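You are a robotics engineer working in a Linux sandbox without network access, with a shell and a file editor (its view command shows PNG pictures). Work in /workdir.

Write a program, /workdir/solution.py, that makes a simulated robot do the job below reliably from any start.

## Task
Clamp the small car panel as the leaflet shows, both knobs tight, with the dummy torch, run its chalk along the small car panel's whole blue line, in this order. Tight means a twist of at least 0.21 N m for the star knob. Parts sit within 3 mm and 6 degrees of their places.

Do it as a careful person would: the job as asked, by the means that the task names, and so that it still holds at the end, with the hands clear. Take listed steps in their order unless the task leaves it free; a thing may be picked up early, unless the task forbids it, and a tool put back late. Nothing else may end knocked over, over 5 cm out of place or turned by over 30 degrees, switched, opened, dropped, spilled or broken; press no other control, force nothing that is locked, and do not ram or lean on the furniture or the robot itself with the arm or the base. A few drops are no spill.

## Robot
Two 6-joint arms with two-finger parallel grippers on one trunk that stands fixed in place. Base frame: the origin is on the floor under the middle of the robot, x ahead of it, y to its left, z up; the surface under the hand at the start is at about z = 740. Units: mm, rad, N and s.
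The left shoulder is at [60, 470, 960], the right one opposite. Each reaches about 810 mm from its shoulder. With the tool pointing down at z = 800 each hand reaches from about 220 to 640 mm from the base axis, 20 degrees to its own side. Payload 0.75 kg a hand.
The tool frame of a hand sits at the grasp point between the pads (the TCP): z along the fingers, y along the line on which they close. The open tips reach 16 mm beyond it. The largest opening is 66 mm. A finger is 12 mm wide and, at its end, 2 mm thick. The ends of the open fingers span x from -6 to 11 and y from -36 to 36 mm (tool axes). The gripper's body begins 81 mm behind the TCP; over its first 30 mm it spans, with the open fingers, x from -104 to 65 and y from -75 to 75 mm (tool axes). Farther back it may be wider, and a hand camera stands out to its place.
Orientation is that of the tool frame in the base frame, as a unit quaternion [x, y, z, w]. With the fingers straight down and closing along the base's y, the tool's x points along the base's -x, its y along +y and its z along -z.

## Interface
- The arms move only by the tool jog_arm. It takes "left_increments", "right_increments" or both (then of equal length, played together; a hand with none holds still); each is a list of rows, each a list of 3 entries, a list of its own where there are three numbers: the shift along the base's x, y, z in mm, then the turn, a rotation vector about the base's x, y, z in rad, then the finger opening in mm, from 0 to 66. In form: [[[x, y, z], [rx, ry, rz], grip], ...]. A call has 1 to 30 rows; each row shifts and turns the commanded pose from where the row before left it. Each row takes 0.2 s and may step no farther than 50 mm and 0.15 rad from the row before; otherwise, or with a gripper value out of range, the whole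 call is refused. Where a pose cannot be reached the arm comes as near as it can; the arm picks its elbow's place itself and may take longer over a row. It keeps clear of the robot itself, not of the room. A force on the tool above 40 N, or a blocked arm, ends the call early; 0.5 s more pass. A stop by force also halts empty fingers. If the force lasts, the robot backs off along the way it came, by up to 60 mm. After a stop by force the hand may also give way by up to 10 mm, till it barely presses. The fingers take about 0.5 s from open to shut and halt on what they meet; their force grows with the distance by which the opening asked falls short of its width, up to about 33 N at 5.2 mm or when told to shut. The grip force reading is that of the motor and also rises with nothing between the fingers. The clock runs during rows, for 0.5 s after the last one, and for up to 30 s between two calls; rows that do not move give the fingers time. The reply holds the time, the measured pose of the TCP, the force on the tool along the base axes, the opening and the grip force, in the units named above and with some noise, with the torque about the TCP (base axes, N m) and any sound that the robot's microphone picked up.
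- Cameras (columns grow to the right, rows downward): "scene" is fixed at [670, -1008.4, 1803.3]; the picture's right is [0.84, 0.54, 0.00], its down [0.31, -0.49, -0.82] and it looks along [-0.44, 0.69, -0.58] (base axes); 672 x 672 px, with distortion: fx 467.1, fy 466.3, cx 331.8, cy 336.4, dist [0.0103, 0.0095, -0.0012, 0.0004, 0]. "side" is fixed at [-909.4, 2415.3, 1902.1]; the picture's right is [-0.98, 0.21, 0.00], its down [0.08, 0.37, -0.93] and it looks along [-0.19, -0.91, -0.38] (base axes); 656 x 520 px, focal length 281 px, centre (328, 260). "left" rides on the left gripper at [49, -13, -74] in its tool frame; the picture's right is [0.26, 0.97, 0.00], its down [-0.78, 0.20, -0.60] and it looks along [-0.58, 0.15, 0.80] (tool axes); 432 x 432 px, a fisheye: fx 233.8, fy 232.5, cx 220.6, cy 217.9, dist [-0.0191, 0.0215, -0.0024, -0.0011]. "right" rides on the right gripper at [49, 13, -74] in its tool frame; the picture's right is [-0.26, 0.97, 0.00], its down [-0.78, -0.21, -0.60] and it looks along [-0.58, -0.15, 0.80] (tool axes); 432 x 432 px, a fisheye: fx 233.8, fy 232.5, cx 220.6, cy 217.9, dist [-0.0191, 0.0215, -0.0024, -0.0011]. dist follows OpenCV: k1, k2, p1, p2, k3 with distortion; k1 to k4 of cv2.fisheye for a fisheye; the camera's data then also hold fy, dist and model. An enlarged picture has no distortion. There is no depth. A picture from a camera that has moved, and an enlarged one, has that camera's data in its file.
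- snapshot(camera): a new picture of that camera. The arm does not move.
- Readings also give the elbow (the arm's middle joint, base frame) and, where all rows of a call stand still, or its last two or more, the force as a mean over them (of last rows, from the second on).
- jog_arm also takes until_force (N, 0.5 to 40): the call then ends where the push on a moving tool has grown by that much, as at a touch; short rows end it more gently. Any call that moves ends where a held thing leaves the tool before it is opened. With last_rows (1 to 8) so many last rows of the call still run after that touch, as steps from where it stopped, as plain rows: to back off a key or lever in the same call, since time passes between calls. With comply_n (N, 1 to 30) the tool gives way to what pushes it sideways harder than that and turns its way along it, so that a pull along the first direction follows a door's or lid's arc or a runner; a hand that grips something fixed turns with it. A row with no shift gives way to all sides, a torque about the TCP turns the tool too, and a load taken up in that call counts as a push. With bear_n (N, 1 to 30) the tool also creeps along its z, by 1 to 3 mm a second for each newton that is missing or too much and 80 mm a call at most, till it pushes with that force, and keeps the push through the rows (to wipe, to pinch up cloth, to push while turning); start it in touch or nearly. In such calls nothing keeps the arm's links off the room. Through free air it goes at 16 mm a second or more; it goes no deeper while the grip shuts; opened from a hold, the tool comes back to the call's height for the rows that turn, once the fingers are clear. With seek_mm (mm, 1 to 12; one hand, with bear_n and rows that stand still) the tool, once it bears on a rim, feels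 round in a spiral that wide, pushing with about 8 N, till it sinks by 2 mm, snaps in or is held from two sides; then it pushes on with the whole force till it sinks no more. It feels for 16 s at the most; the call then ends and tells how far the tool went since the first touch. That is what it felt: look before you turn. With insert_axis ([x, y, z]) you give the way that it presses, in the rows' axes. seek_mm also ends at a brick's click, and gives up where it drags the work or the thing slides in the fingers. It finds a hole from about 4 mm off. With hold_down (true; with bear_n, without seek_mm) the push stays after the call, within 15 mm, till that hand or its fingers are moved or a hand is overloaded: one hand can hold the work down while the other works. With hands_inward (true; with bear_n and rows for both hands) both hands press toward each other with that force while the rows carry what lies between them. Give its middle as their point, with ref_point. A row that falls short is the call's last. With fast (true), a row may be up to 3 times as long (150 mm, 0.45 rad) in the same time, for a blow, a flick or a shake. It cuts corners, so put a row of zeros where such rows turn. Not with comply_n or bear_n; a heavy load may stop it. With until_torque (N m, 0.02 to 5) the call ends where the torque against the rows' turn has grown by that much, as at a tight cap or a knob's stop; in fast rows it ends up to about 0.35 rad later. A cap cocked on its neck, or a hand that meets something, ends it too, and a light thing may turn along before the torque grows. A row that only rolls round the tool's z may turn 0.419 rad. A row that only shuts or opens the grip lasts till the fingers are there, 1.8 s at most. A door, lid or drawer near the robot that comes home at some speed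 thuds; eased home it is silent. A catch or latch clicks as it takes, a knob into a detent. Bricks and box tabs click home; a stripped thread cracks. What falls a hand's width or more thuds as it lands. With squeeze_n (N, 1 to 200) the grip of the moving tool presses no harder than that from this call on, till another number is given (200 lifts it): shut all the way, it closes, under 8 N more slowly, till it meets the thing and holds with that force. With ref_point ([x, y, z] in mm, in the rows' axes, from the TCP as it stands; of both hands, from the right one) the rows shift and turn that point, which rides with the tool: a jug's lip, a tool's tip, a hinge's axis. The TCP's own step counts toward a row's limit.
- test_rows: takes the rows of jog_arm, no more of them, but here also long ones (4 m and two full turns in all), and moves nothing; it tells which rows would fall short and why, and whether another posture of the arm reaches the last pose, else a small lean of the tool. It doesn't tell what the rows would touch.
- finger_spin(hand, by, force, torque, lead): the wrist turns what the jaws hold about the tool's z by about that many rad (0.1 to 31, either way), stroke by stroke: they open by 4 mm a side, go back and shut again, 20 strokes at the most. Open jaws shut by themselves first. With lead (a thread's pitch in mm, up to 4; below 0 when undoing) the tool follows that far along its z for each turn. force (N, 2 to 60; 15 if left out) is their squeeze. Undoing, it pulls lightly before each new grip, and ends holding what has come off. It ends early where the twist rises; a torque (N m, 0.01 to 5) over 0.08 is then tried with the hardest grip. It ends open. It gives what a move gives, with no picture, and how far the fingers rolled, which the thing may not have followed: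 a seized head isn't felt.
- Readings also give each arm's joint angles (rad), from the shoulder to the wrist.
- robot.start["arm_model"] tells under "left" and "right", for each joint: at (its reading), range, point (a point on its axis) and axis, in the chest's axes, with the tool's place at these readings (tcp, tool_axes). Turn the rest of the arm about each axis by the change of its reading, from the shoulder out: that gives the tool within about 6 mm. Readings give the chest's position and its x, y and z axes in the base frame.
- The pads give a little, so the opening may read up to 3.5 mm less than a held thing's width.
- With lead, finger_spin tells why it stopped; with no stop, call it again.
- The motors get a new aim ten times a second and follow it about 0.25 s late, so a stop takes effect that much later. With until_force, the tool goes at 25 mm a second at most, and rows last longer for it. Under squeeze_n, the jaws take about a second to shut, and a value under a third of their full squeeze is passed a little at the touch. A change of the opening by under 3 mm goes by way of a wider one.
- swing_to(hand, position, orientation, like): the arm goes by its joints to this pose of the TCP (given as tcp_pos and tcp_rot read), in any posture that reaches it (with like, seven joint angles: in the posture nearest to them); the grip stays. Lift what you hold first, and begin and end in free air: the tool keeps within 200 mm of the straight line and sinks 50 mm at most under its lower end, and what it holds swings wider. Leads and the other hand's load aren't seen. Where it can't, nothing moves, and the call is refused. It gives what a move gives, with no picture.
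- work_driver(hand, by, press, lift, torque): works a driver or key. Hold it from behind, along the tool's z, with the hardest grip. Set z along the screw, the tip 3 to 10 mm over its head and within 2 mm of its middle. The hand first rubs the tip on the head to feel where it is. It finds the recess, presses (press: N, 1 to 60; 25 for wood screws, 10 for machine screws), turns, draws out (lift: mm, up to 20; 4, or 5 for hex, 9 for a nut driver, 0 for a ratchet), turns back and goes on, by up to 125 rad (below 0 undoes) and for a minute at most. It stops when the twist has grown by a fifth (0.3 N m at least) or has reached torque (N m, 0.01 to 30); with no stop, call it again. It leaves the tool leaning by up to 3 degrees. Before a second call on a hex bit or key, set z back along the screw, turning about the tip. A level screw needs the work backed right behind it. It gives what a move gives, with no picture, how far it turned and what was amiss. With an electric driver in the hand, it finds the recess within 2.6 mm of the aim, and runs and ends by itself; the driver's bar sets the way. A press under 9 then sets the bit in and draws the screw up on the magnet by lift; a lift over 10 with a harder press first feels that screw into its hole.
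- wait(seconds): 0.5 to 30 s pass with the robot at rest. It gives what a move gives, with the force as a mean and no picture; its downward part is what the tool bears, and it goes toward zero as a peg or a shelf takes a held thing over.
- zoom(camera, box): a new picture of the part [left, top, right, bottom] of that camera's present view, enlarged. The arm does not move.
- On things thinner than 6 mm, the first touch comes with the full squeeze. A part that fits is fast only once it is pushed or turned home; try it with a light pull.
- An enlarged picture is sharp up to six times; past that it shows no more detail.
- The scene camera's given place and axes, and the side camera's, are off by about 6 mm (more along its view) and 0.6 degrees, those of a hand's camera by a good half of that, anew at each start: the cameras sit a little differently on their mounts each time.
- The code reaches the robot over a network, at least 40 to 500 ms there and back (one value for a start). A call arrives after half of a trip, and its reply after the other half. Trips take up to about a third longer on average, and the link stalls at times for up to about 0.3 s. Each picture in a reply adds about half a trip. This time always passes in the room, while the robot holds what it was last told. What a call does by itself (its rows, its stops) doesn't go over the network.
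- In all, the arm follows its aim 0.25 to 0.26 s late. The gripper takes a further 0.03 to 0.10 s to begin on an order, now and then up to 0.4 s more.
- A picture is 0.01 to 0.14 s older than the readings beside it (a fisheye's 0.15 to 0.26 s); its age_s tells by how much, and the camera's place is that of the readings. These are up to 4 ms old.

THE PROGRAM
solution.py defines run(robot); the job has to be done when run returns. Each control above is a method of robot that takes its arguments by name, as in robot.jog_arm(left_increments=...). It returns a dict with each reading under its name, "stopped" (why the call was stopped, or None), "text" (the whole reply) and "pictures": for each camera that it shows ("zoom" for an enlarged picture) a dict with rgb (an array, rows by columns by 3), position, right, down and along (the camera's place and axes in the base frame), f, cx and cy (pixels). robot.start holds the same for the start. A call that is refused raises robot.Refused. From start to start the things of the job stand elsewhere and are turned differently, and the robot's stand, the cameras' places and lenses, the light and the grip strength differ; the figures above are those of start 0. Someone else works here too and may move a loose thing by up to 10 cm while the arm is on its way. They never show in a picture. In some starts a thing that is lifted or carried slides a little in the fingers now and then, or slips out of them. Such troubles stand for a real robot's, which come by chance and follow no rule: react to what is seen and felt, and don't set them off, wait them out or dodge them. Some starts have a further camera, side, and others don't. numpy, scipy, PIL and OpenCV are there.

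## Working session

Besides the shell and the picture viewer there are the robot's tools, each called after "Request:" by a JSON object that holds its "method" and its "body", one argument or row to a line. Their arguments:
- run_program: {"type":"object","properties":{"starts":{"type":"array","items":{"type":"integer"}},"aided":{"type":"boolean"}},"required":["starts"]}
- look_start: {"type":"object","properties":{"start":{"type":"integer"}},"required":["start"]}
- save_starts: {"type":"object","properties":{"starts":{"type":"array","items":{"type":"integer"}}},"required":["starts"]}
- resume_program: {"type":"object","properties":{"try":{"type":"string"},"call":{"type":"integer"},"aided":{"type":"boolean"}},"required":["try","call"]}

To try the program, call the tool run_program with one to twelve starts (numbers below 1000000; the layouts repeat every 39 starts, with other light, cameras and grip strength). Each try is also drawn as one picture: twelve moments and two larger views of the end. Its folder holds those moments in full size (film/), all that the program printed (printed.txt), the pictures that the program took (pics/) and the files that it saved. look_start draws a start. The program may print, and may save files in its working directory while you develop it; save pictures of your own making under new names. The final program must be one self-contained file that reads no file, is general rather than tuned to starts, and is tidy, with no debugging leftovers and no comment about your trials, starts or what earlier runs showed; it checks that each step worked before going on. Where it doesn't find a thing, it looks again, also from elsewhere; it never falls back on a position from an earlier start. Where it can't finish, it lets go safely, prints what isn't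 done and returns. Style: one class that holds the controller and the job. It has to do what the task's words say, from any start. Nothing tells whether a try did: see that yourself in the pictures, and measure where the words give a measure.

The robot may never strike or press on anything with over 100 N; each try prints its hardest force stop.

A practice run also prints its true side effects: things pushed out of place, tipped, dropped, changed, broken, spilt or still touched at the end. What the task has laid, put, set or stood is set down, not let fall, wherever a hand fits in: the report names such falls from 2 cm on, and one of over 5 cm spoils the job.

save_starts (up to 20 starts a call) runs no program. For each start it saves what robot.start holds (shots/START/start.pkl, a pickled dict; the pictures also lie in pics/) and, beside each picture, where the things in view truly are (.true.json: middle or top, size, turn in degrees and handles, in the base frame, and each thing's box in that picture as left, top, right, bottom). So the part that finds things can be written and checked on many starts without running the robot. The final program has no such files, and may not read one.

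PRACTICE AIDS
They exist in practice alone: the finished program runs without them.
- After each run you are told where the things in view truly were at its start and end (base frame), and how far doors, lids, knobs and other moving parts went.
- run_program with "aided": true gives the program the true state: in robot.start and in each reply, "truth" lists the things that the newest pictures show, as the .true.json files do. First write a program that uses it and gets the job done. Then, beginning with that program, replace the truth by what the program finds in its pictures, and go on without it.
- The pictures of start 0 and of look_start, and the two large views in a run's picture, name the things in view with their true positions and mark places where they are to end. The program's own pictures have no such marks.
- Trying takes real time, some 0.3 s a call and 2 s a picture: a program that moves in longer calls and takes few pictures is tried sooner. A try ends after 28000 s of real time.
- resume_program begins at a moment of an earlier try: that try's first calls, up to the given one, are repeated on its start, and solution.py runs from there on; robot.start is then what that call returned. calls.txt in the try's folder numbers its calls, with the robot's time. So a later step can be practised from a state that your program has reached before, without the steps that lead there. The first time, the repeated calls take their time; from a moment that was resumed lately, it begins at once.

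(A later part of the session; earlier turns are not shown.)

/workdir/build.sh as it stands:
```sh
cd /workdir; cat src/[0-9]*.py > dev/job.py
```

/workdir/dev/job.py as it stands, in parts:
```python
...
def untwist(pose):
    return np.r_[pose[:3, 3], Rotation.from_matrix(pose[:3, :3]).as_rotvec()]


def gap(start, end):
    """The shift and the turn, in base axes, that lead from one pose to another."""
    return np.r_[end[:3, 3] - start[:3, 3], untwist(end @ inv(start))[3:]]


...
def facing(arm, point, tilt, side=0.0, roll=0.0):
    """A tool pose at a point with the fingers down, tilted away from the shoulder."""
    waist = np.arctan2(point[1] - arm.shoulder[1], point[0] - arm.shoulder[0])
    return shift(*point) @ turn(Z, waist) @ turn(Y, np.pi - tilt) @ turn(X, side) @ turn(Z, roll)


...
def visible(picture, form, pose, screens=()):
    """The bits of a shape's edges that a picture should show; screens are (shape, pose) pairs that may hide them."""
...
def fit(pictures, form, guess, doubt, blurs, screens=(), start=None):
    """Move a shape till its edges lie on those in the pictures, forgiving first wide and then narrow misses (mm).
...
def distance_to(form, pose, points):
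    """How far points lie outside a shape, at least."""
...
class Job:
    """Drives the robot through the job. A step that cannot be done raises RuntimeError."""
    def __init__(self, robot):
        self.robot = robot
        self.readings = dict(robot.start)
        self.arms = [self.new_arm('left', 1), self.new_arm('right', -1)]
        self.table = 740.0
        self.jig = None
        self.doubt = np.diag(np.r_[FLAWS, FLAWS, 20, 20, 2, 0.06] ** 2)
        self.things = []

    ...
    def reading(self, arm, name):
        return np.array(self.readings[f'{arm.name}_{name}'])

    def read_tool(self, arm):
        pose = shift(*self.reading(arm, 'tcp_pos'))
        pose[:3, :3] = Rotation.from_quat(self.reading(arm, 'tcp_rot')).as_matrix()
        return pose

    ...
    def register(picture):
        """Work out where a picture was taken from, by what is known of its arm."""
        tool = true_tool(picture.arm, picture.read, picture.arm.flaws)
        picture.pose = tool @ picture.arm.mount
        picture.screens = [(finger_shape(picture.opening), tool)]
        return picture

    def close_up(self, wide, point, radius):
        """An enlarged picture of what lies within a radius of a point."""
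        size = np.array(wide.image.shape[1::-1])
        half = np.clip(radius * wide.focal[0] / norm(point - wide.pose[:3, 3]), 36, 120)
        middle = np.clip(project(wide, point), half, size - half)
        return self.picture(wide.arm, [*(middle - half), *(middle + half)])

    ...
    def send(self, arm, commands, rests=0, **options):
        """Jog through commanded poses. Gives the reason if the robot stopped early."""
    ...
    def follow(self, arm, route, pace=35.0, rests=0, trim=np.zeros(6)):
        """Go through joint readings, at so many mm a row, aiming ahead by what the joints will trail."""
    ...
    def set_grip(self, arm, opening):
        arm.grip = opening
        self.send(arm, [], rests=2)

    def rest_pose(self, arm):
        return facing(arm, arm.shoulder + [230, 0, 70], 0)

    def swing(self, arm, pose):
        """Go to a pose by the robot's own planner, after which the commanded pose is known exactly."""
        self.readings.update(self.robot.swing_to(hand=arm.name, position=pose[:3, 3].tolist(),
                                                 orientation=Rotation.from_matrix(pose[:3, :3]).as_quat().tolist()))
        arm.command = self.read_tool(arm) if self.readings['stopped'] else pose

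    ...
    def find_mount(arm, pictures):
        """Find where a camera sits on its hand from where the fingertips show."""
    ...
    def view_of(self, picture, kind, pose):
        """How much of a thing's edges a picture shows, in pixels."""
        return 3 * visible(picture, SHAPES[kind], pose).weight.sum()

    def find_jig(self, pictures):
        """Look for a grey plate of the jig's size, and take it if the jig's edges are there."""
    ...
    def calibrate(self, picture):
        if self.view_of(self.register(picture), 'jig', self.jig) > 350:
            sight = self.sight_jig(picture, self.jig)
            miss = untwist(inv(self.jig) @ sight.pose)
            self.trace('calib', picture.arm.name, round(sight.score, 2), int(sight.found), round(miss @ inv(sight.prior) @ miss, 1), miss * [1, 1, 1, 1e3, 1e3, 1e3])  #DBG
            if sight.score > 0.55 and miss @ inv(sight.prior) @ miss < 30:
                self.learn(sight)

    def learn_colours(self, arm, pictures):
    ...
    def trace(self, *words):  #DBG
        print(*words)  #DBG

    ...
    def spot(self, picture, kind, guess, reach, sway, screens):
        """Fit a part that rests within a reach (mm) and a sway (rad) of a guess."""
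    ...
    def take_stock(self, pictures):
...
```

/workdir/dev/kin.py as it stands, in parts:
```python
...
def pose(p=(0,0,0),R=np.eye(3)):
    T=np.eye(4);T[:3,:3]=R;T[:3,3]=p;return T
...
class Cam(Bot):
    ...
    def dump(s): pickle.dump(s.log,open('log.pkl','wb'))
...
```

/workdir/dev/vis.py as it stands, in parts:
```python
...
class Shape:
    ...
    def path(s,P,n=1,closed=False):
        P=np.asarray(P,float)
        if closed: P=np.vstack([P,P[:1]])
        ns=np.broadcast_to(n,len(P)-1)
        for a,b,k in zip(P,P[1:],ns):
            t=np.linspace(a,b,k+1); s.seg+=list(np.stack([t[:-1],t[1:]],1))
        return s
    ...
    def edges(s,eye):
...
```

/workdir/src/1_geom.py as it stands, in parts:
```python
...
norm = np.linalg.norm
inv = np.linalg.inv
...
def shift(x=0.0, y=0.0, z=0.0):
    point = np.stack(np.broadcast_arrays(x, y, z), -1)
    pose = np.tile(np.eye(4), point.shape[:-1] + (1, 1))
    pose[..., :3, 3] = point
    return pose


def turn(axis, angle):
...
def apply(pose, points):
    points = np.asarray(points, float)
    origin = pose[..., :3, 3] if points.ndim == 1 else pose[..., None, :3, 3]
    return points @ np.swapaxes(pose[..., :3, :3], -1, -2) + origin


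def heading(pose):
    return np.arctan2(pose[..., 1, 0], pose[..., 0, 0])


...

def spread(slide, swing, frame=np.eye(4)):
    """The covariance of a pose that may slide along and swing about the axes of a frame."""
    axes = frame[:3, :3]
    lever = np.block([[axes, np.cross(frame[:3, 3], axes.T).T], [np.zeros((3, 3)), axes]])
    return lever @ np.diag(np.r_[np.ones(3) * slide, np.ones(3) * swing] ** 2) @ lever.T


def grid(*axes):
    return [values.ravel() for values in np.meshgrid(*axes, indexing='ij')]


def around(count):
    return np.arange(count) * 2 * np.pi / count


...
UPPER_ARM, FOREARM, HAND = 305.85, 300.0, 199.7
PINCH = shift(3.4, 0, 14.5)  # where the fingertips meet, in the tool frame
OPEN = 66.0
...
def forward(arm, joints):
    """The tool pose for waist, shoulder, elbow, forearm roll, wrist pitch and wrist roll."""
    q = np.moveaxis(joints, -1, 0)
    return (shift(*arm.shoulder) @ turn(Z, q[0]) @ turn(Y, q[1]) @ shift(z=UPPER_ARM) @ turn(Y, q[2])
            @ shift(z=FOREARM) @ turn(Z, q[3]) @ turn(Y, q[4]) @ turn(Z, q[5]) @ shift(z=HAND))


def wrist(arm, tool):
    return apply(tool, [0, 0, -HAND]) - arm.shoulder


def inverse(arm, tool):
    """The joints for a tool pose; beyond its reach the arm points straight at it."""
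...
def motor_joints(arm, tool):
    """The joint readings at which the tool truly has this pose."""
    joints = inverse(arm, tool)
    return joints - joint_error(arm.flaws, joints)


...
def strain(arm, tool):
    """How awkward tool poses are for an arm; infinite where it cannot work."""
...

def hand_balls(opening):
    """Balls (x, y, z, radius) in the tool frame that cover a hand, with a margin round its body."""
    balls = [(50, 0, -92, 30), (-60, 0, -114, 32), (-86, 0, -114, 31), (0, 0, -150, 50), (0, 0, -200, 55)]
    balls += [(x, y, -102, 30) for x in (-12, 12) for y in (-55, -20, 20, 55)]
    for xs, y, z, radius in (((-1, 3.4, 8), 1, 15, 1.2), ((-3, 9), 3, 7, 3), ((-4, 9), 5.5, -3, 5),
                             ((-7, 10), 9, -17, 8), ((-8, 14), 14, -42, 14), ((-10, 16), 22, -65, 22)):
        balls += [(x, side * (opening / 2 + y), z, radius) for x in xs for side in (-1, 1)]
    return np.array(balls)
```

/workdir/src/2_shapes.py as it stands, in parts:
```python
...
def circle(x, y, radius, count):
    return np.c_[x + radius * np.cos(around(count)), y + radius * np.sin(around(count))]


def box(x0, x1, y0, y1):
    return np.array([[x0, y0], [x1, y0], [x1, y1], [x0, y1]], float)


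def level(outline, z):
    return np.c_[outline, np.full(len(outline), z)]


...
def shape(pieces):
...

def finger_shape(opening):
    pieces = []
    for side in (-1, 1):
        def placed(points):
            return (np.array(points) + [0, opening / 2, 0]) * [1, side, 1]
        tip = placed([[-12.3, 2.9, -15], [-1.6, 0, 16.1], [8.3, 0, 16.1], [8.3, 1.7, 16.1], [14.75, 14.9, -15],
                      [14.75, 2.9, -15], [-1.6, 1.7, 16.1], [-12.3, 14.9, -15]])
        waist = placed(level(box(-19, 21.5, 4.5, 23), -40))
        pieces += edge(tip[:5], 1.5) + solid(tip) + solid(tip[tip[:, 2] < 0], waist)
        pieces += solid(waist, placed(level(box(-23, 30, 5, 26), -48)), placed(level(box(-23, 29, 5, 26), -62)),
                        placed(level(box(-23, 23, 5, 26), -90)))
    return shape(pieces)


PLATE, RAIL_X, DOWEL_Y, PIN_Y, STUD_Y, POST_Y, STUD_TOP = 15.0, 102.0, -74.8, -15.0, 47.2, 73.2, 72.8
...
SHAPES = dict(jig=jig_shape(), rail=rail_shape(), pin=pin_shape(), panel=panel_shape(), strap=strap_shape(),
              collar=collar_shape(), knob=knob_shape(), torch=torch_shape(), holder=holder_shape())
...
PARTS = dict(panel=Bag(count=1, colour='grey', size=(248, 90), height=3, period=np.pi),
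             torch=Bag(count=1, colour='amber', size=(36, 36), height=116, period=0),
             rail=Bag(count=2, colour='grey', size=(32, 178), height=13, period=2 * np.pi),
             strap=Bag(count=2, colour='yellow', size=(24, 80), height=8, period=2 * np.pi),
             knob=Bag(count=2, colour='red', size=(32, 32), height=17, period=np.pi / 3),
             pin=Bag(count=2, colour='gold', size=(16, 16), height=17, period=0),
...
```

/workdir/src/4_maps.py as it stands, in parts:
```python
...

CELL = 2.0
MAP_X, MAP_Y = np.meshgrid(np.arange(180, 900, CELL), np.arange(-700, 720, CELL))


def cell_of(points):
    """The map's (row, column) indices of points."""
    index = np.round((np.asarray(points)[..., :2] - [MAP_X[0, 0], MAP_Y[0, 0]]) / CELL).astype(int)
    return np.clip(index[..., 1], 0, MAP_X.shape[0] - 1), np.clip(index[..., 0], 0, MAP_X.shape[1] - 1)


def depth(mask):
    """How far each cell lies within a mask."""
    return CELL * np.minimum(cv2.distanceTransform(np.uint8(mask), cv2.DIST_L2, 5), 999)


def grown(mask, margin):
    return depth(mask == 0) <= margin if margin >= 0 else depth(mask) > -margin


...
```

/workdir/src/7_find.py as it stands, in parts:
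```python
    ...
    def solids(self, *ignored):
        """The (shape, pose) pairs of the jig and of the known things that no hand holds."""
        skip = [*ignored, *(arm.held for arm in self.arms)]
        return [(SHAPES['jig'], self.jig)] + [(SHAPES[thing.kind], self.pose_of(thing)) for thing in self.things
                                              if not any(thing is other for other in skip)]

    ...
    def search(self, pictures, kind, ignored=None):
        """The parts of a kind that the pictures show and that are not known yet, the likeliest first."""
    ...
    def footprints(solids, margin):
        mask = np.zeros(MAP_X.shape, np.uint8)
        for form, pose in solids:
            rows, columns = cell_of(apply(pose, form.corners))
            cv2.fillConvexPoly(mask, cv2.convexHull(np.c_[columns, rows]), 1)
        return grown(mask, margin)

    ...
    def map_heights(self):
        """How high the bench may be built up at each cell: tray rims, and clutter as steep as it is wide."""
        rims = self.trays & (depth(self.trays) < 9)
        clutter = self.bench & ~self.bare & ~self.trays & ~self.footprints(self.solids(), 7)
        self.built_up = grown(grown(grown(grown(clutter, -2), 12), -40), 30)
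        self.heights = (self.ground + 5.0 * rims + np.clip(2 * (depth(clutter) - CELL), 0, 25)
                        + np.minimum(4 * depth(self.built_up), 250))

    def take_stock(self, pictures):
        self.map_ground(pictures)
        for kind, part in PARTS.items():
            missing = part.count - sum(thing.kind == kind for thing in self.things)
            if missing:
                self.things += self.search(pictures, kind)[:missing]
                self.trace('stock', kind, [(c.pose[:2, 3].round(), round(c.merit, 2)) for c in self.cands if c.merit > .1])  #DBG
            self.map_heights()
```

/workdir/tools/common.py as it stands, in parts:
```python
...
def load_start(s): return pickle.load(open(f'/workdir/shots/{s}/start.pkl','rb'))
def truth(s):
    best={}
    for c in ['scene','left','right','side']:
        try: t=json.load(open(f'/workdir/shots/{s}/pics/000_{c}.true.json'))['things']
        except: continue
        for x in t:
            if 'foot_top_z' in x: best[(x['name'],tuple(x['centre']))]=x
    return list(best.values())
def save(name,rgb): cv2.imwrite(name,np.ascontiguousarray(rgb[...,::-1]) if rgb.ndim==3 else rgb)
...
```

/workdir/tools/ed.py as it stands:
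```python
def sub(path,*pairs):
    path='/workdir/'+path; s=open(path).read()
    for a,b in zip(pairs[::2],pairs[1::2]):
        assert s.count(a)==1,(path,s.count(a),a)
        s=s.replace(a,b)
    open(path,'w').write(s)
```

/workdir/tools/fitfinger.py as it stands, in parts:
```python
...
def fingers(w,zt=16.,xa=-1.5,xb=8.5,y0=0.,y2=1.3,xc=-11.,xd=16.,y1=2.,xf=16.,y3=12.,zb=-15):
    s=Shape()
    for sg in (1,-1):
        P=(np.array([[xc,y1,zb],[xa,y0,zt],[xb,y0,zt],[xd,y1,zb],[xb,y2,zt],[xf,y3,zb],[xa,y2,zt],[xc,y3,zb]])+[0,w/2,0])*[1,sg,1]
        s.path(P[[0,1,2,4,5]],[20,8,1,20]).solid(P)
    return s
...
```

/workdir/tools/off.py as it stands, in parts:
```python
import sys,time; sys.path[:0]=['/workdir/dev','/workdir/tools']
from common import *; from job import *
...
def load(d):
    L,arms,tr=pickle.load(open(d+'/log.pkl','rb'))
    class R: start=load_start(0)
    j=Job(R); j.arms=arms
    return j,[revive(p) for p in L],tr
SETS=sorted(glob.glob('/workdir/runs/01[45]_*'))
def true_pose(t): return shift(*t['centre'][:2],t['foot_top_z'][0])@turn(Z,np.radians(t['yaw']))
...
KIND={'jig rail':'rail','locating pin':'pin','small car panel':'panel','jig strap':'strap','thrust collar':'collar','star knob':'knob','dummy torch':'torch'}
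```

View /workdir/tmp/a.png

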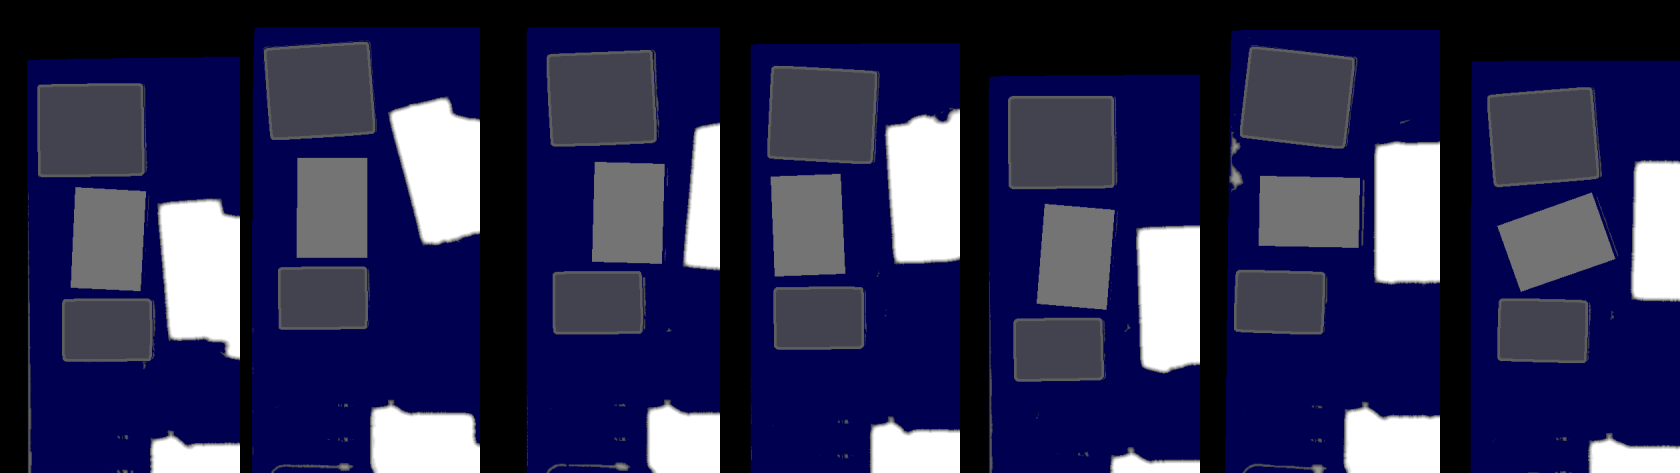

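```bash
cd /workdir && python3 - <<'E'
import sys; sys.path.insert(0,'tools')
from ed import sub
sub('src/7_find.py',
"clutter = self.bench & ~self.bare","clutter = grown(self.bench, -30) & ~self.bare",
'''np.minimum(4 * depth(self.built_up), 250))''','''np.minimum(4 * depth(self.built_up), 250))
        self.room = np.dstack([depth(self.heights < self.table + step) for step in TERRACES])''',
'''                self.things += self.search(pictures, kind)[:missing]
''','''                found = self.search(pictures, kind)[:missing]
                self.things += found
                if found and kind == 'torch':
                    self.things.append(Bag(kind='holder', pose=upright(found[0].pose), seat=None))
''')
sub('src/4_maps.py',"CELL = 2.0\n","CELL = 2.0\nTERRACES = np.r_[5:30:5, 40:260:20]\n")
sub('src/1_geom.py','''def spread(''','''def upright(pose):
    return shift(*pose[:3, 3]) @ turn(Z, heading(pose))


def spread(''',
'''def hand_balls(''','''def within_reach(arm, tool, limit=595.0):
    place = wrist(arm, tool)
    return shift(*place * min(limit / norm(place) - 1, 0)) @ tool


def hand_balls(''',
'''    return np.array(balls)
''','''    return np.array(balls)


def forearm_points(arm, tools):
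    joints = inverse(arm, tools)
    joints[..., 3:] = 0
    return apply(forward(arm, joints), [[0, 0, -HAND - back] for back in (60, 120, 180)])
''')
s=open('src/2_shapes.py').read().rstrip('\n')
s+='''

# How each part is held: the width between the fingertips, their height, their places along y and their headings.
HOLDS = dict(panel=Bag(width=56, height=22, offsets=[0], yaws=[0]),
             torch=Bag(width=25, height=98, offsets=[0], yaws=[0]),
             rail=Bag(width=30, height=11, offsets=[-25, 5, 35], yaws=[np.pi / 2, -np.pi / 2]),
             strap=Bag(width=24, height=6.5, offsets=[-15, 3, 21], yaws=[np.pi / 2, -np.pi / 2]),
             knob=Bag(width=30, height=16, offsets=[0], yaws=[0]),
             pin=Bag(width=10, height=23, offsets=[0], yaws=[0]),
             collar=Bag(width=22, height=5, offsets=[0], yaws=[0]))

# Where each part sits on the jig (on its +x side), the height where it first meets its guide, and that hole's y.
SEATS = dict(rail=Bag(place=(RAIL_X, -0.8, PLATE), entry=STUD_TOP, hole=48),
             pin=Bag(place=(RAIL_X, PIN_Y, PLATE), entry=35, hole=0),
             panel=Bag(place=(0, PIN_Y, 35), entry=51, hole=0),
             strap=Bag(place=(RAIL_X, 45.6, 37), entry=STUD_TOP, hole=1.6),
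             collar=Bag(place=(RAIL_X, STUD_Y, 49), entry=STUD_TOP, hole=0),
             knob=Bag(place=(RAIL_X, STUD_Y, STUD_TOP - 1), entry=STUD_TOP, hole=0))


def grips(kind):
    """The tool poses, in a part's frame, that can hold it, and the cost of each."""
    hold = HOLDS[kind]
    offset, yaw, tilt = grid(hold.offsets, hold.yaws, np.arange(-0.6, 0.95, 0.125))
    poses = shift(0, offset, hold.height) @ turn(Z, yaw) @ turn(Y, np.pi - tilt) @ inv(PINCH)
    return poses, ((tilt - 0.3) / 0.6) ** 2 + ((offset - np.median(hold.offsets)) / 45) ** 2


def spins(kind):
    """The turns that leave a part as it is."""
    return turn(Z, around(round(2 * np.pi / (PARTS[kind].period or np.pi / 12))))


def headings(kind):
    """Turns that set a part in each of the ways that differ."""
    return turn(Z, np.arange(0, max(PARTS[kind].period - 0.1, 0.1), np.pi / 9))


'''
open('src/2_shapes.py','w').write(s)
E
cat > src/8_plan.py <<'E'
    # ------------------------------------------------------------ planning

    def gaps(self, arm, tools, balls, floor, ignored=None):
        """For tool poses, the least gap between the arm and each known solid, and what rises above a floor."""
        points = np.concatenate([apply(tools, balls[:, :3]), forearm_points(arm, tools)], -2)
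        radii = np.r_[balls[:, 3], 45, 45, 45]
        gaps = [(distance_to(form, pose, points) - radii).min(-1) for form, pose in self.solids(ignored)]
        levels = self.table + TERRACES
        terrace = np.hypot(self.room[cell_of(points)], np.maximum(points[..., 2:] - levels, 0)) - radii[:, None]
        terrace = np.where(levels > np.reshape(floor, (-1, 1)) + 2.5, terrace.min(-2), 99)
        return np.array(gaps + [terrace.min(-1)])

    def effort(self, arm, thing, poses, holds, rise):
        """The cost of holding a thing at each pose in each way, and of rising from there."""
        tools = poses[..., None, :, :] @ holds
        cost = (strain(arm, tools) + strain(arm, shift(z=rise) @ tools)) / 2
        balls = hand_balls(min(OPEN, HOLDS[thing.kind].width + 14))
        floor = np.broadcast_to(self.ground[cell_of(poses[..., :2, 3])][..., None], cost.shape)
        body = balls[balls[:, 3] > 5]
        cost[(apply(tools, body[:, :3])[..., 2] - body[:, 3]).min(-1) < floor] = np.inf
        fine = np.isfinite(cost)
        gaps = np.min([self.gaps(arm, shift(z=z) @ tools[fine], balls, floor[fine], thing) for z in (0, 20)], 0)
        cost[fine] += np.where(gaps < -5, np.inf, (np.maximum(5 - gaps, 0) / 3) ** 2).sum(0)
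        return cost

    def plan(self, thing, targets, rise, relay=True):
        """Choose the arm, the hold and the goal for a thing: a target, or a free place from which one can be reached."""
        holds, extra = grips(thing.kind)
        turns = spins(thing.kind)
        starts = upright(thing.pose) @ turns
        targets = (targets[:, None] @ turns).reshape(-1, 4, 4)
        takes = np.array([self.effort(arm, thing, starts, holds, 50) + extra for arm in self.arms])
        for tool in thing.failed:
            takes += 3.0 * (norm((starts[:, None] @ holds - tool)[..., :3, :3], axis=(2, 3)) < 0.6)
        gives = np.array([self.effort(arm, thing, targets, holds, rise) for arm in self.arms])
        totals = takes.min(1)[:, None] + gives
        if relay and totals.min() > RELAY_COST:
            stops = self.free_places(thing)[:, None] @ turns[::len(turns) // 13 + 1]
            rests = np.array([self.effort(arm, thing, stops, holds, 50) for arm in self.arms])
            onward = (rests.min(2) + gives.min(1)[:, None] + extra).min((0, 2))
            relayed = takes.min(1)[:, None, None] + rests + onward[:, None, None] + RELAY_COST
            totals = np.concatenate([totals, relayed.reshape(2, -1, len(holds))], 1)
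            goals = np.concatenate([targets, stops.reshape(-1, 4, 4)])
        else:
            goals = targets
        if not np.isfinite(totals.min()):
            return Bag(cost=np.inf)
        side, goal, hold = np.unravel_index(totals.argmin(), totals.shape)
        return Bag(cost=totals.min(), thing=thing, arm=self.arms[side], hold=holds[hold], goal=goals[goal],
                   spin=turns[takes[side, :, hold].argmin()], direct=goal < len(targets))

    def free_places(self, thing):
        """Poses between the arms where a thing can be set down, flat and clear of everything else."""
        studs = [(Bag(corners=corners), self.jig) for corners in SHAPES['jig'].hulls[1:]]
        steps = cv2.morphologyEx(self.heights, cv2.MORPH_GRADIENT, np.ones((3, 3))) > 0
        space = depth(grown(self.bench, -25) & ~steps & ~self.built_up
                      & ~self.footprints(self.solids(thing)[1:] + studs, 4))
        x, y = grid(np.arange(280, 600, 14), np.arange(-400, 400, 14))
        poses = (shift(x, y, self.ground[cell_of(np.c_[x, y])])[:, None] @ headings(thing.kind)).reshape(-1, 4, 4)
        half = SHAPES[thing.kind].corners.max(0)
        area = np.column_stack(grid(*(np.linspace(-side, side, int(side / 7) + 2) for side in half[:2]), [0]))
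        margin = space[cell_of(apply(poses, area))].min(1)
        order = [index for index in np.argsort(-margin) if margin[index] > 10]
        zones = np.c_[poses[order, :2, 3] // 70, heading(poses[order]).round(2)]
        return poses[order][np.unique(zones, axis=0, return_index=True)[1]]

    def route(self, arm, goal):
        """Joint readings that lead to a pose over whatever stands between."""
        start = self.tool(arm)
        balls = hand_balls(OPEN)
        if arm.held is not None:
            form = SHAPES[arm.held.kind]
            points = np.vstack([form.edges[::10, 0], form.corners[::3]])
            balls = np.vstack([balls, np.c_[apply(arm.in_hand, points), np.zeros(len(points))]])
        options = []
        for inward, lift in zip(*grid((0, 100, 200), (0, 30, 70, 120, 170))):
            top = max(min(start[2, 3], goal[2, 3]) + lift, min(max(start[2, 3], goal[2, 3]), self.table + 130))
            corners = [shift(z=max(top - pose[2, 3], 12)) @ pose for pose in (start, goal)]
            corners = [within_reach(arm, pose, max(min(norm(wrist(arm, pose)), 595) - inward, 260)) for pose in corners]
            joints = inverse(arm, np.array([start, *corners, goal]))
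            legs = [self.gaps(arm, forward(arm, np.linspace(a, b, 30)), balls, self.table).min(0)
                    for a, b in zip(joints, joints[1:])]
            lack = max(25 - legs[1].min(), 0) + 3 * sum(max(min(end, 15) - 2 - leg.min(), 0)
                                                        for leg, end in ((legs[0], legs[0][0]), (legs[2], legs[2][-1])))
            options.append((lack + 0.02 * (lift + inward), [*corners, goal]))
            if lack == 0:
                break
        best = min(options, key=lambda option: option[0])
        self.trace('route', round(best[0], 1), [p[:3, 3].round() for p in best[1]])  #DBG
        return [motor_joints(arm, pose) for pose in best[1]]

E
python3 - <<'E'
import sys; sys.path.insert(0,'/workdir/tools')
from ed import sub
sub('src/2_shapes.py','''

def grips(''','''RELAY_COST = 2.5


def grips(''')
E
sh build.sh
cat > tools/t4.py <<'E'
from off import *
def world(s):
    class R: start=load_start(s)
    j=Job(R); tr=truth(s); j.trace=lambda *w:0
    get=lambda n:[t for t in tr if t['name']==n]
    j.jig=true_pose(get('trim jig')[0])
    for t in tr:
        if t['name'] in KIND: j.things.append(Bag(kind=KIND[t['name']],pose=true_pose(t),seat=None,failed=[]))
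        if t['name']=='dummy torch': j.things.append(Bag(kind='holder',pose=true_pose(t),seat=None))
    fp=lambda ts: j.footprints([(Bag(corners=level(box(-t['size'][0]/2,t['size'][0]/2,-t['size'][1]/2,t['size'][1]/2),0)),true_pose(t)) for t in ts],0)
    j.trays=fp(get('blue clamp tray')+get('blue panel tray')); j.bare=~fp(get('jig leaflet'))
    j.bench=MAP_X>min(t.pose[0,3] for t in j.things)-35
    j.ground=740+5.0*j.trays+PLATE*j.footprints(j.solids()[:1],0); j.map_heights()
    return j
def tilt_of(h): return np.degrees(-np.arcsin(h[2,0]))
if __name__=='__main__':
  for s in map(int,sys.argv[1:]):
    j=world(s); t0=time.time(); out=[]
    for kind,seat in SEATS.items():
        sides=[1,-1][:PARTS[kind].count]
        while sides:
            loose=[t for t in j.things if t.kind==kind and t.seat is None]
            if not loose: out.append(kind+'?'); break
            T=np.array([j.jig@shift(*np.multiply(seat.place,[sd,1,1])) for sd in sides])
            if kind=='knob': T=(T[:,None]@headings(kind)).reshape(-1,4,4)
            p=min((j.plan(t,T,seat.entry-seat.place[2]+12) for t in loose),key=lambda p:p.cost)
            if not np.isfinite(p.cost): out.append(kind.upper()+'!!'); loose[0].seat=shift(*np.multiply(seat.place,[sides.pop(),1,1])); continue
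            out.append('%s:%s%.0f/%.0f%s'%(kind[:2],p.arm.name[0].upper(),tilt_of(p.hold),p.cost,'' if p.direct else '>'))
            if p.direct:
                p.thing.seat=inv(j.jig)@p.goal; sides.remove(1 if p.thing.seat[0,3]>-50 else -1)
            else: p.thing.pose=p.goal
    print(s,'%.0fs'%(time.time()-t0),*out,flush=True)
E
(python3 tools/t4.py 0 1 2 3 4 5 6 7 8 9 > tmp/o1 2>&1 & python3 tools/t4.py 10 11 12 13 14 15 16 17 18 19 > tmp/o2 2>&1; wait); cat tmp/o1 tmp/o2
```

```text
0 4s ra:L16/0 ra:L16/3> ra:R16/0 pi:L1/2 pi:L16/4> pi:R1/2 pa:L37/0 st:R23/0 st:L23/0 co:R23/0 co:R16/3> co:L23/0 kn:R16/0 kn:R52/2
1 7s ra:L9/0 ra:L9/3> ra:L37/1 pi:L23/3 pi:L44/7 pa:L16/0 st:L37/1 st:R37/1 co:L16/0 co:R37/1 kn:R37/0 kn:R30/5> kn:L16/0
2 11s ra:L16/0 ra:L9/3> ra:R30/0 pi:L1/2 pi:R30/4 pa:L30/0 st:R30/1 st:R30/3> st:L23/0 co:R30/0 co:R16/3> co:L23/0 kn:L23/0 kn:R30/0
3 20s ra:L9/0 ra:L1/4> ra:R23/0 pi:L1/2 pi:L16/5> pi:R9/2 pa:L30/0 st:R30/0 st:R9/3> st:L23/0 co:R30/0 co:R16/3> co:L23/0 kn:L23/0 kn:R30/0
4 14s ra:L9/0 ra:L9/3> ra:R23/0 pi:L1/2 pi:R9/3 pa:L23/0 st:R37/0 st:R23/3> st:L16/0 co:L23/0 co:R30/0 kn:R30/0 KNOB!!
5 7s ra:L30/1 ra:L-34/6> ra:R23/0 pi:R1/2 pin? pa:L52/2 st:R23/0 st:R9/4> st:L37/1 co:R23/0 co:R16/4> co:L37/0 kn:R23/0 kn:R23/3> kn:L37/0
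6 10s ra:L16/0 ra:L30/1 pi:L1/2 pi:L9/3 pa:L16/0 st:R30/1 st:R16/3> st:L16/0 co:L16/0 collar? kn:R23/0 kn:R16/3> kn:L16/0
7 9s ra:L9/0 ra:L9/3> ra:R23/0 pi:L1/2 pin? pa:L23/0 st:R-20/2 st:R9/3> st:L16/0 co:L16/0 co:R30/0 KNOB!! knob?
8 20s ra:L-20/1 RAIL!! pi:L23/3 pi:L23/10> pi:R52/7 PANEL!! st:R44/1 st:R16/3> st:L16/0 co:L16/0 co:R37/1 kn:R37/0 knob?
9 12s ra:L9/0 ra:L-13/4> ra:R37/0 pi:L1/2 pi:L30/5 pa:L30/0 st:R30/1 st:R44/4> st:L23/0 co:R30/0 co:R16/3> co:L23/0 kn:L23/0 kn:R30/0
10 12s ra:L9/0 ra:L9/3> ra:R30/0 pi:L1/2 pi:L16/3 pa:L16/0 st:R9/1 st:R1/3> st:L1/0 co:R23/0 co:L23/0 kn:R30/0 kn:R16/9> kn:R52/2
11 5s ra:L1/0 ra:L-27/3 pi:L1/2 pi:R23/4 pa:L23/0 st:L16/0 st:R-13/1 co:R23/0 co:R16/3> co:L16/0 kn:L16/0 kn:R23/0
12 6s ra:L9/0 ra:L-20/5> ra:R30/1 pi:L1/2 pi:L16/5> pi:R9/3 pa:L30/0 st:L23/0 st:R-20/2 co:R30/0 co:R16/3> co:L23/0 kn:R30/0 kn:L37/2
13 18s ra:L16/0 ra:L9/3> ra:R37/0 pi:L1/2 pi:R30/4 pa:L30/0 st:R37/1 STRAP!! co:L23/0 co:R37/0 kn:R37/0 kn:R16/3> kn:L23/0
14 15s ra:L9/0 ra:L9/3> ra:R30/0 pi:L1/2 pi:R16/3 pa:L30/0 st:R37/1 st:R9/3> st:L23/0 co:R37/0 co:R37/3> co:L23/0 kn:L23/0 KNOB!!
15 12s ra:L30/0 ra:L16/3> ra:R16/0 pi:R1/2 pi:L16/3 PANEL!! st:R23/0 st:R16/3> st:L37/1 co:R16/0 co:L37/1 kn:R16/0 kn:R23/3> kn:L37/0
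16 5s ra:L16/0 ra:L9/3> ra:R23/0 pi:L1/2 pi:R1/2 pa:L30/0 st:R23/0 st:R9/3> st:L23/0 co:L23/0 co:R23/0 kn:R23/0 kn:L44/1
17 15s ra:L16/0 RAIL!! pi:L1/2 pi:L37/6 pa:L23/0 st:L16/0 st:R16/4> st:L37/2 co:R37/1 co:R30/3> co:L37/0 kn:L30/0 kn:R37/1
18 11s ra:L23/1 ra:L-34/4 pi:R1/2 pi:R52/7 PANEL!! st:R9/1 st:R9/3> st:L37/1 co:R23/0 co:R16/3> co:L37/0 kn:R16/0 kn:R23/3> kn:L37/0
19 20s ra:L9/0 ra:L-13/4> ra:R30/0 pi:L1/2 pi:L30/5 pa:L23/0 st:R16/3> st:L16/0 st:R23/4> st:R30/0 co:L30/0 co:R30/0 kn:L16/0 kn:R23/0
```

```bash
cd /workdir && cat > src/90_hands.py <<'E'
    # ------------------------------------------------------------ going about

    def travel(self, arm, goal, rests=2):
        """Take a hand to a pose, with the other arm out of its way."""
        for other in self.arms:
            if other is not arm and not other.parked:
                self.park(other)
        arm.parked = False
        for _ in range(2):
            stopped = self.follow(arm, self.route(arm, goal), 35 if arm.held is None else 25, rests)
            if not stopped or (arm.held is not None and not self.holding(arm)):
                return
            self.trace('stopped', stopped)  #DBG
        raise RuntimeError(f'the {arm.name} arm was stopped on its way: {stopped}')

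    def park(self, arm):
        self.follow(arm, self.route(arm, self.rest_pose(arm)))
        self.swing(arm, self.rest_pose(arm))
        arm.parked = True

    def look_at(self, arm, point, height, tilt, side=0.0, roll=0.0):
        """A picture of a point on the bench, taken with the hand at a height over it."""
        for tilt in np.arange(tilt, 1.1, 0.05):
            pose = facing(arm, [*point[:2], self.table], tilt, side, roll)
            pose = pose @ shift(z=height / pose[2, 2])
            if norm(wrist(arm, pose)) < 585:
                break
        arm.grip = OPEN
        self.travel(arm, within_reach(arm, pose))
        return self.picture(arm)

    def sweep(self, arm, roll=0.0):
        return [self.look_at(arm, [x, y * arm.side], 225, tilt, roll=roll) for x, y, tilt in
                ((340, 480, 0), (580, 500, 0.3), (580, 240, 0.3), (500, 30, 0.35), (340, 0, 0.2), (340, 240, 0.1))]

    def survey(self):
        """Look over the bench, learn how the arms and their cameras truly stand, and find the parts."""
        pictures = []
        for arm in self.arms:
            self.swing(arm, self.rest_pose(arm))
            arm.parked = True
        for arm in self.arms:
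            views, tips = self.sweep(arm), []
            for opening in (24, 45, OPEN):
                self.set_grip(arm, opening)
                tips.append(self.picture(arm, [*(views[0].centre - [95, 107]), *(views[0].centre + [95, 83])]))
            self.find_mount(arm, views + tips)
            rolls = [1.2, -1.2]
            while self.jig is None and not self.find_jig([self.register(view) for view in views]):
                if not rolls:
                    raise RuntimeError('the trim jig is nowhere to be seen')
                views += self.sweep(arm, rolls.pop())
            for view in sorted(views, key=lambda view: -self.view_of(view, 'jig', self.jig)):
                self.calibrate(view)
            for angles in ((0.45, -0.3, -2.2), (0.6, 0.35, -1.1), (0.45, 0, 0), (0.6, -0.35, 1.1), (0.45, 0.3, 2.2)):
                views.append(self.look_at(arm, self.jig[:3, 3], 205, *angles))
                self.calibrate(views[-1])
            self.learn_colours(arm, [self.register(view) for view in views[-5:]])
            pictures += views
        self.take_stock([self.register(picture) for picture in pictures])

    # ------------------------------------------------------------ fine moves

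    def push(self, arm):
        return self.reading(arm, 'ft_force')[Z]

    def sag(self, arm):
        """How far the hand stands above its commanded place."""
        return self.read_tool(arm)[Z, 3] - arm.command[Z, 3]

    def nudge(self, arm, *steps):
        return self.send(arm, shift(*np.cumsum(steps, 0).T) @ arm.command)

    def hover(self, arm, pose, rests=2):
        """Go to a pose nearby, arriving from above, so that friction holds the joints as it does on the way down."""
        self.follow(arm, [motor_joints(arm, shift(z=z) @ pose) for z in (7, 4, 2, 0)], 12, rests)

    def lower(self, arm, point, goal, step=3.0, force=2.5, slack=0.5):
        """Bring a point of the hand down to a goal, steering by the readings. False if something holds it up."""
        free = self.push(arm), self.sag(arm)
        before = None
        for _ in range(40):
            miss = goal - apply(self.tool(arm), point)
            self.trace('  lower', miss, 'F %.1f sag %.1f' % (self.push(arm) - free[0], self.sag(arm) - free[1]), self.reading(arm, 'ft_force'))  #DBG
            if self.push(arm) - free[0] > force and self.sag(arm) - free[1] > 2:
                return False
            if miss[Z] > -slack:
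                return True
            move = np.r_[np.clip(miss[:2], -1.5, 1.5), max(miss[Z], -step)]
            if self.nudge(arm, move):
                return False
        return False

    # ------------------------------------------------------------ taking things

    def holding(self, arm):
        return abs(self.reading(arm, 'width') - HOLDS[arm.held.kind].width) < 5

    def locate(self, arm, thing, reach):
        """Look at a loose thing from close by and correct its pose. False if it is not there."""
        form = SHAPES[thing.kind]
        picture = self.picture(arm)
        screens = self.screens(picture, thing.pose[:3, 3], thing)
        sight = self.spot(picture, thing.kind, upright(thing.pose), reach, 0.4 * reach / form.radius, screens)
        self.show('locate', [picture], form, sight, screens)  #DBG
        if form.radius < 50:
            zoom = self.close_up(picture, apply(sight.pose, form.middle), form.radius + 8)
            sight = fit([zoom], form, sight.pose, spread(2, [0.02, 0.02, 0.05 if PARTS[thing.kind].period else 0.001]),
                        (1.5, 1, 0.6, 0.35), screens)
            self.show('locate', [zoom], form, sight, screens)  #DBG
        self.trace('locate', thing.kind, round(sight.score, 2), gap(thing.pose, sight.pose) * [1, 1, 1, 57, 57, 57])  #DBG
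        if sight.score < 0.45:
            return False
        thing.pose = sight.pose
        return True

    def pick(self, plan):
        """Take a thing as planned. False if it has moved or stays behind."""
        arm, thing, hold = plan.arm, plan.thing, HOLDS[plan.thing.kind]
        clear = SHAPES[thing.kind].corners[:, Z].max() - hold.height
        planned = thing.pose

        def grasp(rise=0.0):
            return shift(z=rise) @ upright(thing.pose) @ plan.spin @ plan.hold

        arm.grip = min(OPEN, hold.width + 14)
        self.travel(arm, within_reach(arm, grasp(clear + 40)))
        if not self.locate(arm, thing, 12):
            return False
        self.hover(arm, grasp(clear + 9))
        if not self.locate(arm, thing, 4):
            return False
        pinch = apply(thing.pose @ plan.spin @ plan.hold, PINCH[:3, 3])
        self.lower(arm, PINCH[:3, 3], pinch, step=5)
        arm.held, arm.in_hand = thing, inv(self.tool(arm)) @ thing.pose @ plan.spin
        self.set_grip(arm, 0)
        self.trace('gripped', self.reading(arm, 'width'), self.reading(arm, 'grasp_force'), untwist(plan.hold @ arm.in_hand) * [1, 1, 1, 57, 57, 57])  #DBG
        arm.in_hand = shift(y=-apply(arm.in_hand, apply(plan.hold, PINCH[:3, 3]))[Y]) @ arm.in_hand
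        self.follow(arm, [motor_joints(arm, within_reach(arm, shift(z=25) @ self.tool(arm), 600))], 6)
        return self.holding(arm)

    def check_hold(self, arm, pictures, play=1.0):
        """See how the held thing lies in the fingers."""
        kind = arm.held.kind
        doubt = spread(play * np.array([1.5, 0.6, 1.5]), play * np.array([0.04, 0.08, 0.04]), inv(arm.in_hand) @ PINCH)
        if not PARTS[kind].period:
            doubt = inv(inv(doubt) + np.diag([0, 0, 0, 0, 0, 1e6]))
        sight = fit(pictures, SHAPES[kind], self.tool(arm) @ arm.in_hand, doubt, (2.5, 1.5, 1, 0.6, 0.35, 0.2))
        self.show('held', pictures, SHAPES[kind], sight, [])  #DBG
        self.trace('held', kind, round(sight.score, 2), gap(self.tool(arm) @ arm.in_hand, sight.pose) * [1, 1, 1, 57, 57, 57], 'w', self.reading(arm, 'width'))  #DBG
        arm.in_hand = inv(self.tool(arm)) @ sight.pose
        return sight.score

    # ------------------------------------------------------------ placing things

    def assembly(self):
        """The jig with what sits on it, as one shape."""
        return merged([(SHAPES['jig'], np.eye(4))]
                      + [(SHAPES[thing.kind], thing.seat) for thing in self.things if thing.seat is not None])

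    def sight_seat(self, arm, point, play=1.0):
        """See the held thing and the jig in the same pictures, round a point of the jig."""
        wide = self.picture(arm)
        pictures = [wide, self.close_up(wide, apply(self.jig, point), 36)]
        self.check_hold(arm, pictures, play)
        screens = [(SHAPES[arm.held.kind], self.tool(arm) @ arm.in_hand)]
        sight = fit(pictures, self.assembly(), self.jig, spread(3 * play, 0.012 * play, shift(*point)),
                    np.geomspace(4 * play, 0.3, 6), screens)
        self.show('seat', pictures, self.assembly(), sight, screens)  #DBG
        self.trace('jig', round(sight.score, 2), gap(self.jig @ shift(*point), sight.pose @ shift(*point)) * [1, 1, 1, 57, 57, 57])  #DBG
        self.jig = sight.pose

    def let_go(self, arm):
        thing = arm.held
        thing.pose = self.tool(arm) @ arm.in_hand
        self.set_grip(arm, min(OPEN, HOLDS[thing.kind].width + 14))
        arm.held = None
        self.follow(arm, [motor_joints(arm, within_reach(arm, shift(z=45) @ self.tool(arm), 600))], 8, 2)

    def set_down(self, arm, pose):
        self.travel(arm, shift(z=25) @ pose @ inv(arm.in_hand))
        self.check_hold(arm, [self.picture(arm)])
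        self.hover(arm, shift(z=8) @ pose @ inv(arm.in_hand))
        self.lower(arm, arm.in_hand[:3, 3], pose[:3, 3] - [0, 0, 4], step=2, force=1.5)
        thing = arm.held
        self.let_go(arm)
        thing.pose = pose

    def insert(self, arm, seat):
        thing, fitting = arm.held, SEATS[arm.held.kind]
        hole = np.array([0, fitting.hole, 0])
        mouth = np.r_[apply(seat, hole)[:2], fitting.entry]

        def above(height):
            return self.jig @ shift(z=fitting.entry - seat[Z, 3] + height) @ seat @ inv(arm.in_hand)

        self.travel(arm, above(22))
        self.sight_seat(arm, mouth + [0, 0, 15])
        self.hover(arm, above(8))
        self.sight_seat(arm, mouth + [0, 0, 8], 0.4)
        if self.lower(arm, apply(arm.in_hand, hole), apply(self.jig, mouth - [0, 0, 4]), step=1.5):
            self.lower(arm, apply(arm.in_hand, hole), apply(self.jig @ seat, hole - [0, 0, 3]), step=4, force=4)
        self.sight_seat(arm, apply(inv(self.jig) @ self.tool(arm) @ arm.in_hand, hole + [0, 0, 8]), 0.6)
        miss = untwist(inv(self.jig @ seat) @ self.tool(arm) @ arm.in_hand)
        self.trace('inserted', thing.kind, miss * [1, 1, 1, 57, 57, 57])  #DBG
        return miss[Z] < 2

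    def mount(self, kind):
        """Put one part of a kind in a free seat on the jig."""
        fitting = SEATS[kind]
        seats = [shift(*np.multiply(fitting.place, [side, 1, 1])) for side in (1, -1)[:PARTS[kind].count]]
        taken = [thing.seat[X, 3] for thing in self.things if thing.kind == kind and thing.seat is not None]
        seats = np.array([seat for seat in seats if all(abs(seat[X, 3] - x) > 50 for x in taken)])
        for _ in range(4):
            loose = [thing for thing in self.things if thing.kind == kind and thing.seat is None]
            plan = min((self.plan(thing, self.jig @ seats, fitting.entry - fitting.place[Z] + 12) for thing in loose),
                       key=lambda plan: plan.cost)
            self.trace('== plan', kind, plan.arm.name, round(plan.cost, 1), 'tilt', round(np.degrees(-np.arcsin(plan.hold[2, 0]))), plan.thing.pose[:3, 3], plan.goal[:3, 3], plan.direct)  #DBG
            if not self.pick(plan):
                raise RuntimeError('pick')
            if not plan.direct:
                self.set_down(plan.arm, plan.goal)
                continue
            seat = inv(self.jig) @ plan.goal
            if not self.insert(plan.arm, seat):
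                raise RuntimeError('insert')
            self.let_go(plan.arm)
            plan.thing.seat = seat
            return

    def show(self, *data):  #DBG
        pass  #DBG

E
python3 - <<'E'
import sys; sys.path.insert(0,'/workdir/tools')
from ed import sub
sub('src/2_shapes.py','''def finger_shape(''','''def merged(solids):
    """One shape from upright (shape, pose) pairs."""
    pieces = []
    for form, pose in solids:
        pieces += [('edge', piece) for piece in apply(pose, form.edges)]
        pieces += [('solid', apply(pose, corners)) for corners in form.hulls]
        pieces += [('cone', (*apply(pose, [x, y, z0]), z1 + pose[Z, 3], r0, r1)) for x, y, z0, z1, r0, r1 in form.cones]
    return shape(pieces)


def finger_shape(''')
sub('src/8_plan.py','''        start = self.tool(arm)
        balls''','''        if self.room is None:
            return [motor_joints(arm, goal)]
        start = self.tool(arm)
        balls''')
sub('src/5_motion.py',"        self.jig = None\n","        self.jig = self.room = None\n")
E
sh build.sh
cat > dev/harness.py <<'E'
import sys,os,pickle,time,traceback,json,glob
sys.path[:0]=['/workdir/dev','/workdir/tools']
import job
from job import *
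from common import save,mosaic
cv2.setNumThreads(1)
class Proxy:
    def __init__(s,robot): s.r=robot; s.start=robot.start; s.Refused=robot.Refused; s.n=0; s.rgb=None; s.truth=[]
    def __getattr__(s,name):
        def call(**k):
            s.n+=1; o=getattr(s.r,name)(**k)
            if o.get('pictures'): s.rgb=list(o['pictures'].values())[0]['rgb']
            if o.get('truth'): s.truth=o['truth']
            if o.get('stopped'): print('   [%d] STOP'%s.n,name,o['stopped'])
            if o.get('sound') or o.get('sounds'): print('   [%d] SOUND'%s.n,o.get('sound') or o.get('sounds'))
            return o
        return call
class Dev(Job):
    keep=True
    def trace(s,*w): print('%d %.0f'%(s.robot.n,s.readings['time']),*w)
    def picture(s,arm,box=None):
        p=Job.picture(s,arm,box); p.rgb=s.robot.rgb; p.n=s.robot.n; return p
    def show(s,tag,pictures,form,sight,screens):
        os.makedirs('dbg',exist_ok=True)
        for p in pictures:
            sc=648/p.rgb.shape[0]; f='dbg/%04d.jpg'%p.n
            im=getattr(p,'drawn',None)
            if im is None: im=p.drawn=cv2.resize(p.rgb,None,fx=sc,fy=sc,interpolation=cv2.INTER_CUBIC)
            for x,y in (visible(p,form,sight.pose,screens).pixels+0.5)*sc-0.5: cv2.circle(im,(int(round(x*16)),int(round(y*16))),9,(255,0,255) if tag=='seat' else (0,255,0),-1,cv2.LINE_AA,4)
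            cv2.putText(im,'%d %s %.2f'%(p.n,tag,sight.score),(4,40 if tag=='seat' else 20),0,.6,(255,255,0),2)
            save(f,im)
        if s.keep:
            slim=[Bag(**{**vars(p),'image':None,'grain':None,'hues':None,'drawn':None,'screens':None}) for p in pictures]
            name=[k for k,v in SHAPES.items() if v is form]
            pickle.dump(dict(pictures=slim,kind=name[0] if name else 'assembly',sight=sight,things=s.things,jig=s.jig,truth=s.robot.truth),open('dbg/%04d_%s.pkl'%(pictures[0].n,tag),'wb'))
    def mark(s,name):
        s.readings.update(s.robot.wait(seconds=0.5))
        pickle.dump((s.robot.n,{k:v for k,v in vars(s).items() if k not in('robot','room','cands')}),open('mark_%s.pkl'%name,'wb'))
        print('MARK',name,'call',s.robot.n,file=sys.__stdout__); s.trace('MARK',name,'real %.0f cpu %.0f'%(time.time()-T0,time.process_time()))
def begin(robot,state=None):
    global T0; T0=time.time()
    sys.stdout=open('log.txt','w',buffering=1); np.set_printoptions(precision=1,suppress=True,linewidth=200)
    p=Proxy(robot)
    if state is None: return Dev(p)
    j=Dev.__new__(Dev); p.n,d=pickle.load(open('/workdir/runs/'+state,'rb')); vars(j).update(d); j.robot=p
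    j.room=np.dstack([depth(j.heights<j.table+step) for step in TERRACES])
    print('resume: time',robot.start.get('time'),'saved',j.readings['time'])
    return j
def steps(j,todo):
    try:
        for name,f in todo: f(); j.mark(name)
    except Exception: traceback.print_exc(file=sys.stdout); print(traceback.format_exc()[-300:],file=sys.__stdout__); j.mark('error')
E
cat > solution.py <<'E'
import sys; sys.path.insert(0,'/workdir/dev')
from harness import *
def run(robot):
    j=begin(robot)
    steps(j,[('survey',j.survey),('rail1',lambda:j.mount('rail')),('rail2',lambda:j.mount('rail')),('pin1',lambda:j.mount('pin'))])
E
```

```text
(no output)
```

Request:
{"method": "run_program", "body": {
  "starts": [0],
  "aided": true
}}

```text
start 0: the program ran to its end; ended at 279 s after 208 calls; force stops 0; side effects: tj pin0 is still touched; picture: runs/016_start0/film.png
truly, at the start (base frame, mm): trim jig middle [505.0, -5.0, 777.0], turned -94.0 degrees; jig rail middle [409.0, 393.0, 756.0], turned -90.0 degrees; locating pin middle [411.0, 263.0, 763.0], turned 70.0 degrees; jig rail middle [408.0, 318.0, 756.0], turned -90.0 degrees; locating pin middle [335.0, 198.0, 763.0], turned -71.0 degrees; small car panel middle [556.0, 322.0, 771.0], turned -90.0 degrees; jig strap middle [396.0, -266.0, 751.0], turned 17.0 degrees; jig strap middle [315.0, 37.0, 746.0], turned 146.0 degrees; thrust collar middle [313.0, -321.0, 744.0], turned 66.0 degrees; thrust collar middle [511.0, -417.0, 744.0], turned -10.0 degrees; star knob middle [519.0, -294.0, 756.0], turned -26.0 degrees; star knob middle [582.0, -387.0, 752.0], turned 77.0 degrees; dummy torch middle [581.0, -318.0, 810.0], turned -90.0 degrees; blue clamp tray middle [497.0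, -277.0, 772.0], turned -90.0 degrees; blue panel tray middle [456.0, 322.0, 749.0], turned -90.0 degrees
truly, at the end (base frame, mm): trim jig middle [505.0, -5.0, 777.0], turned -94.0 degrees; jig rail middle [359.0, -68.0, 751.0], turned 174.0 degrees; locating pin middle [498.0, 97.0, 773.0], turned 26.0 degrees; jig rail middle [511.0, 96.0, 766.0], turned -94.0 degrees; locating pin middle [335.0, 198.0, 763.0], turned -71.0 degrees; small car panel middle [556.0, 322.0, 771.0], turned -90.0 degrees; jig strap middle [396.0, -266.0, 751.0], turned 17.0 degrees; jig strap middle [315.0, 37.0, 746.0], turned 146.0 degrees; thrust collar middle [313.0, -321.0, 744.0], turned 66.0 degrees; thrust collar middle [511.0, -417.0, 744.0], turned -10.0 degrees; star knob middle [519.0, -294.0, 756.0], turned -26.0 degrees; star knob middle [582.0, -387.0, 752.0], turned 77.0 degrees; dummy torch middle [581.0, -318.0, 810.0], turned -90.0 degrees; blue panel tray middle [456.0, 322.0, 749.0], turned -90.0 degrees; jig leaflet middle [758.0, -100.0, 873.0], turned -86.0 degrees; black hose middle [408.0, -645.0, 744.0]
MARK survey call 61
MARK rail1 call 102
MARK rail2 call 173
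,('rail2',lambda:j.mount('rail')),('pin1',lambda:j.mount('pin'))])
                                                                                                                  ~~~~~~~^^^^^^^
  File "/workdir/dev/job.py", line 1297, in mount
    raise RuntimeError('insert')
RuntimeError: insert

MARK error call 208
```

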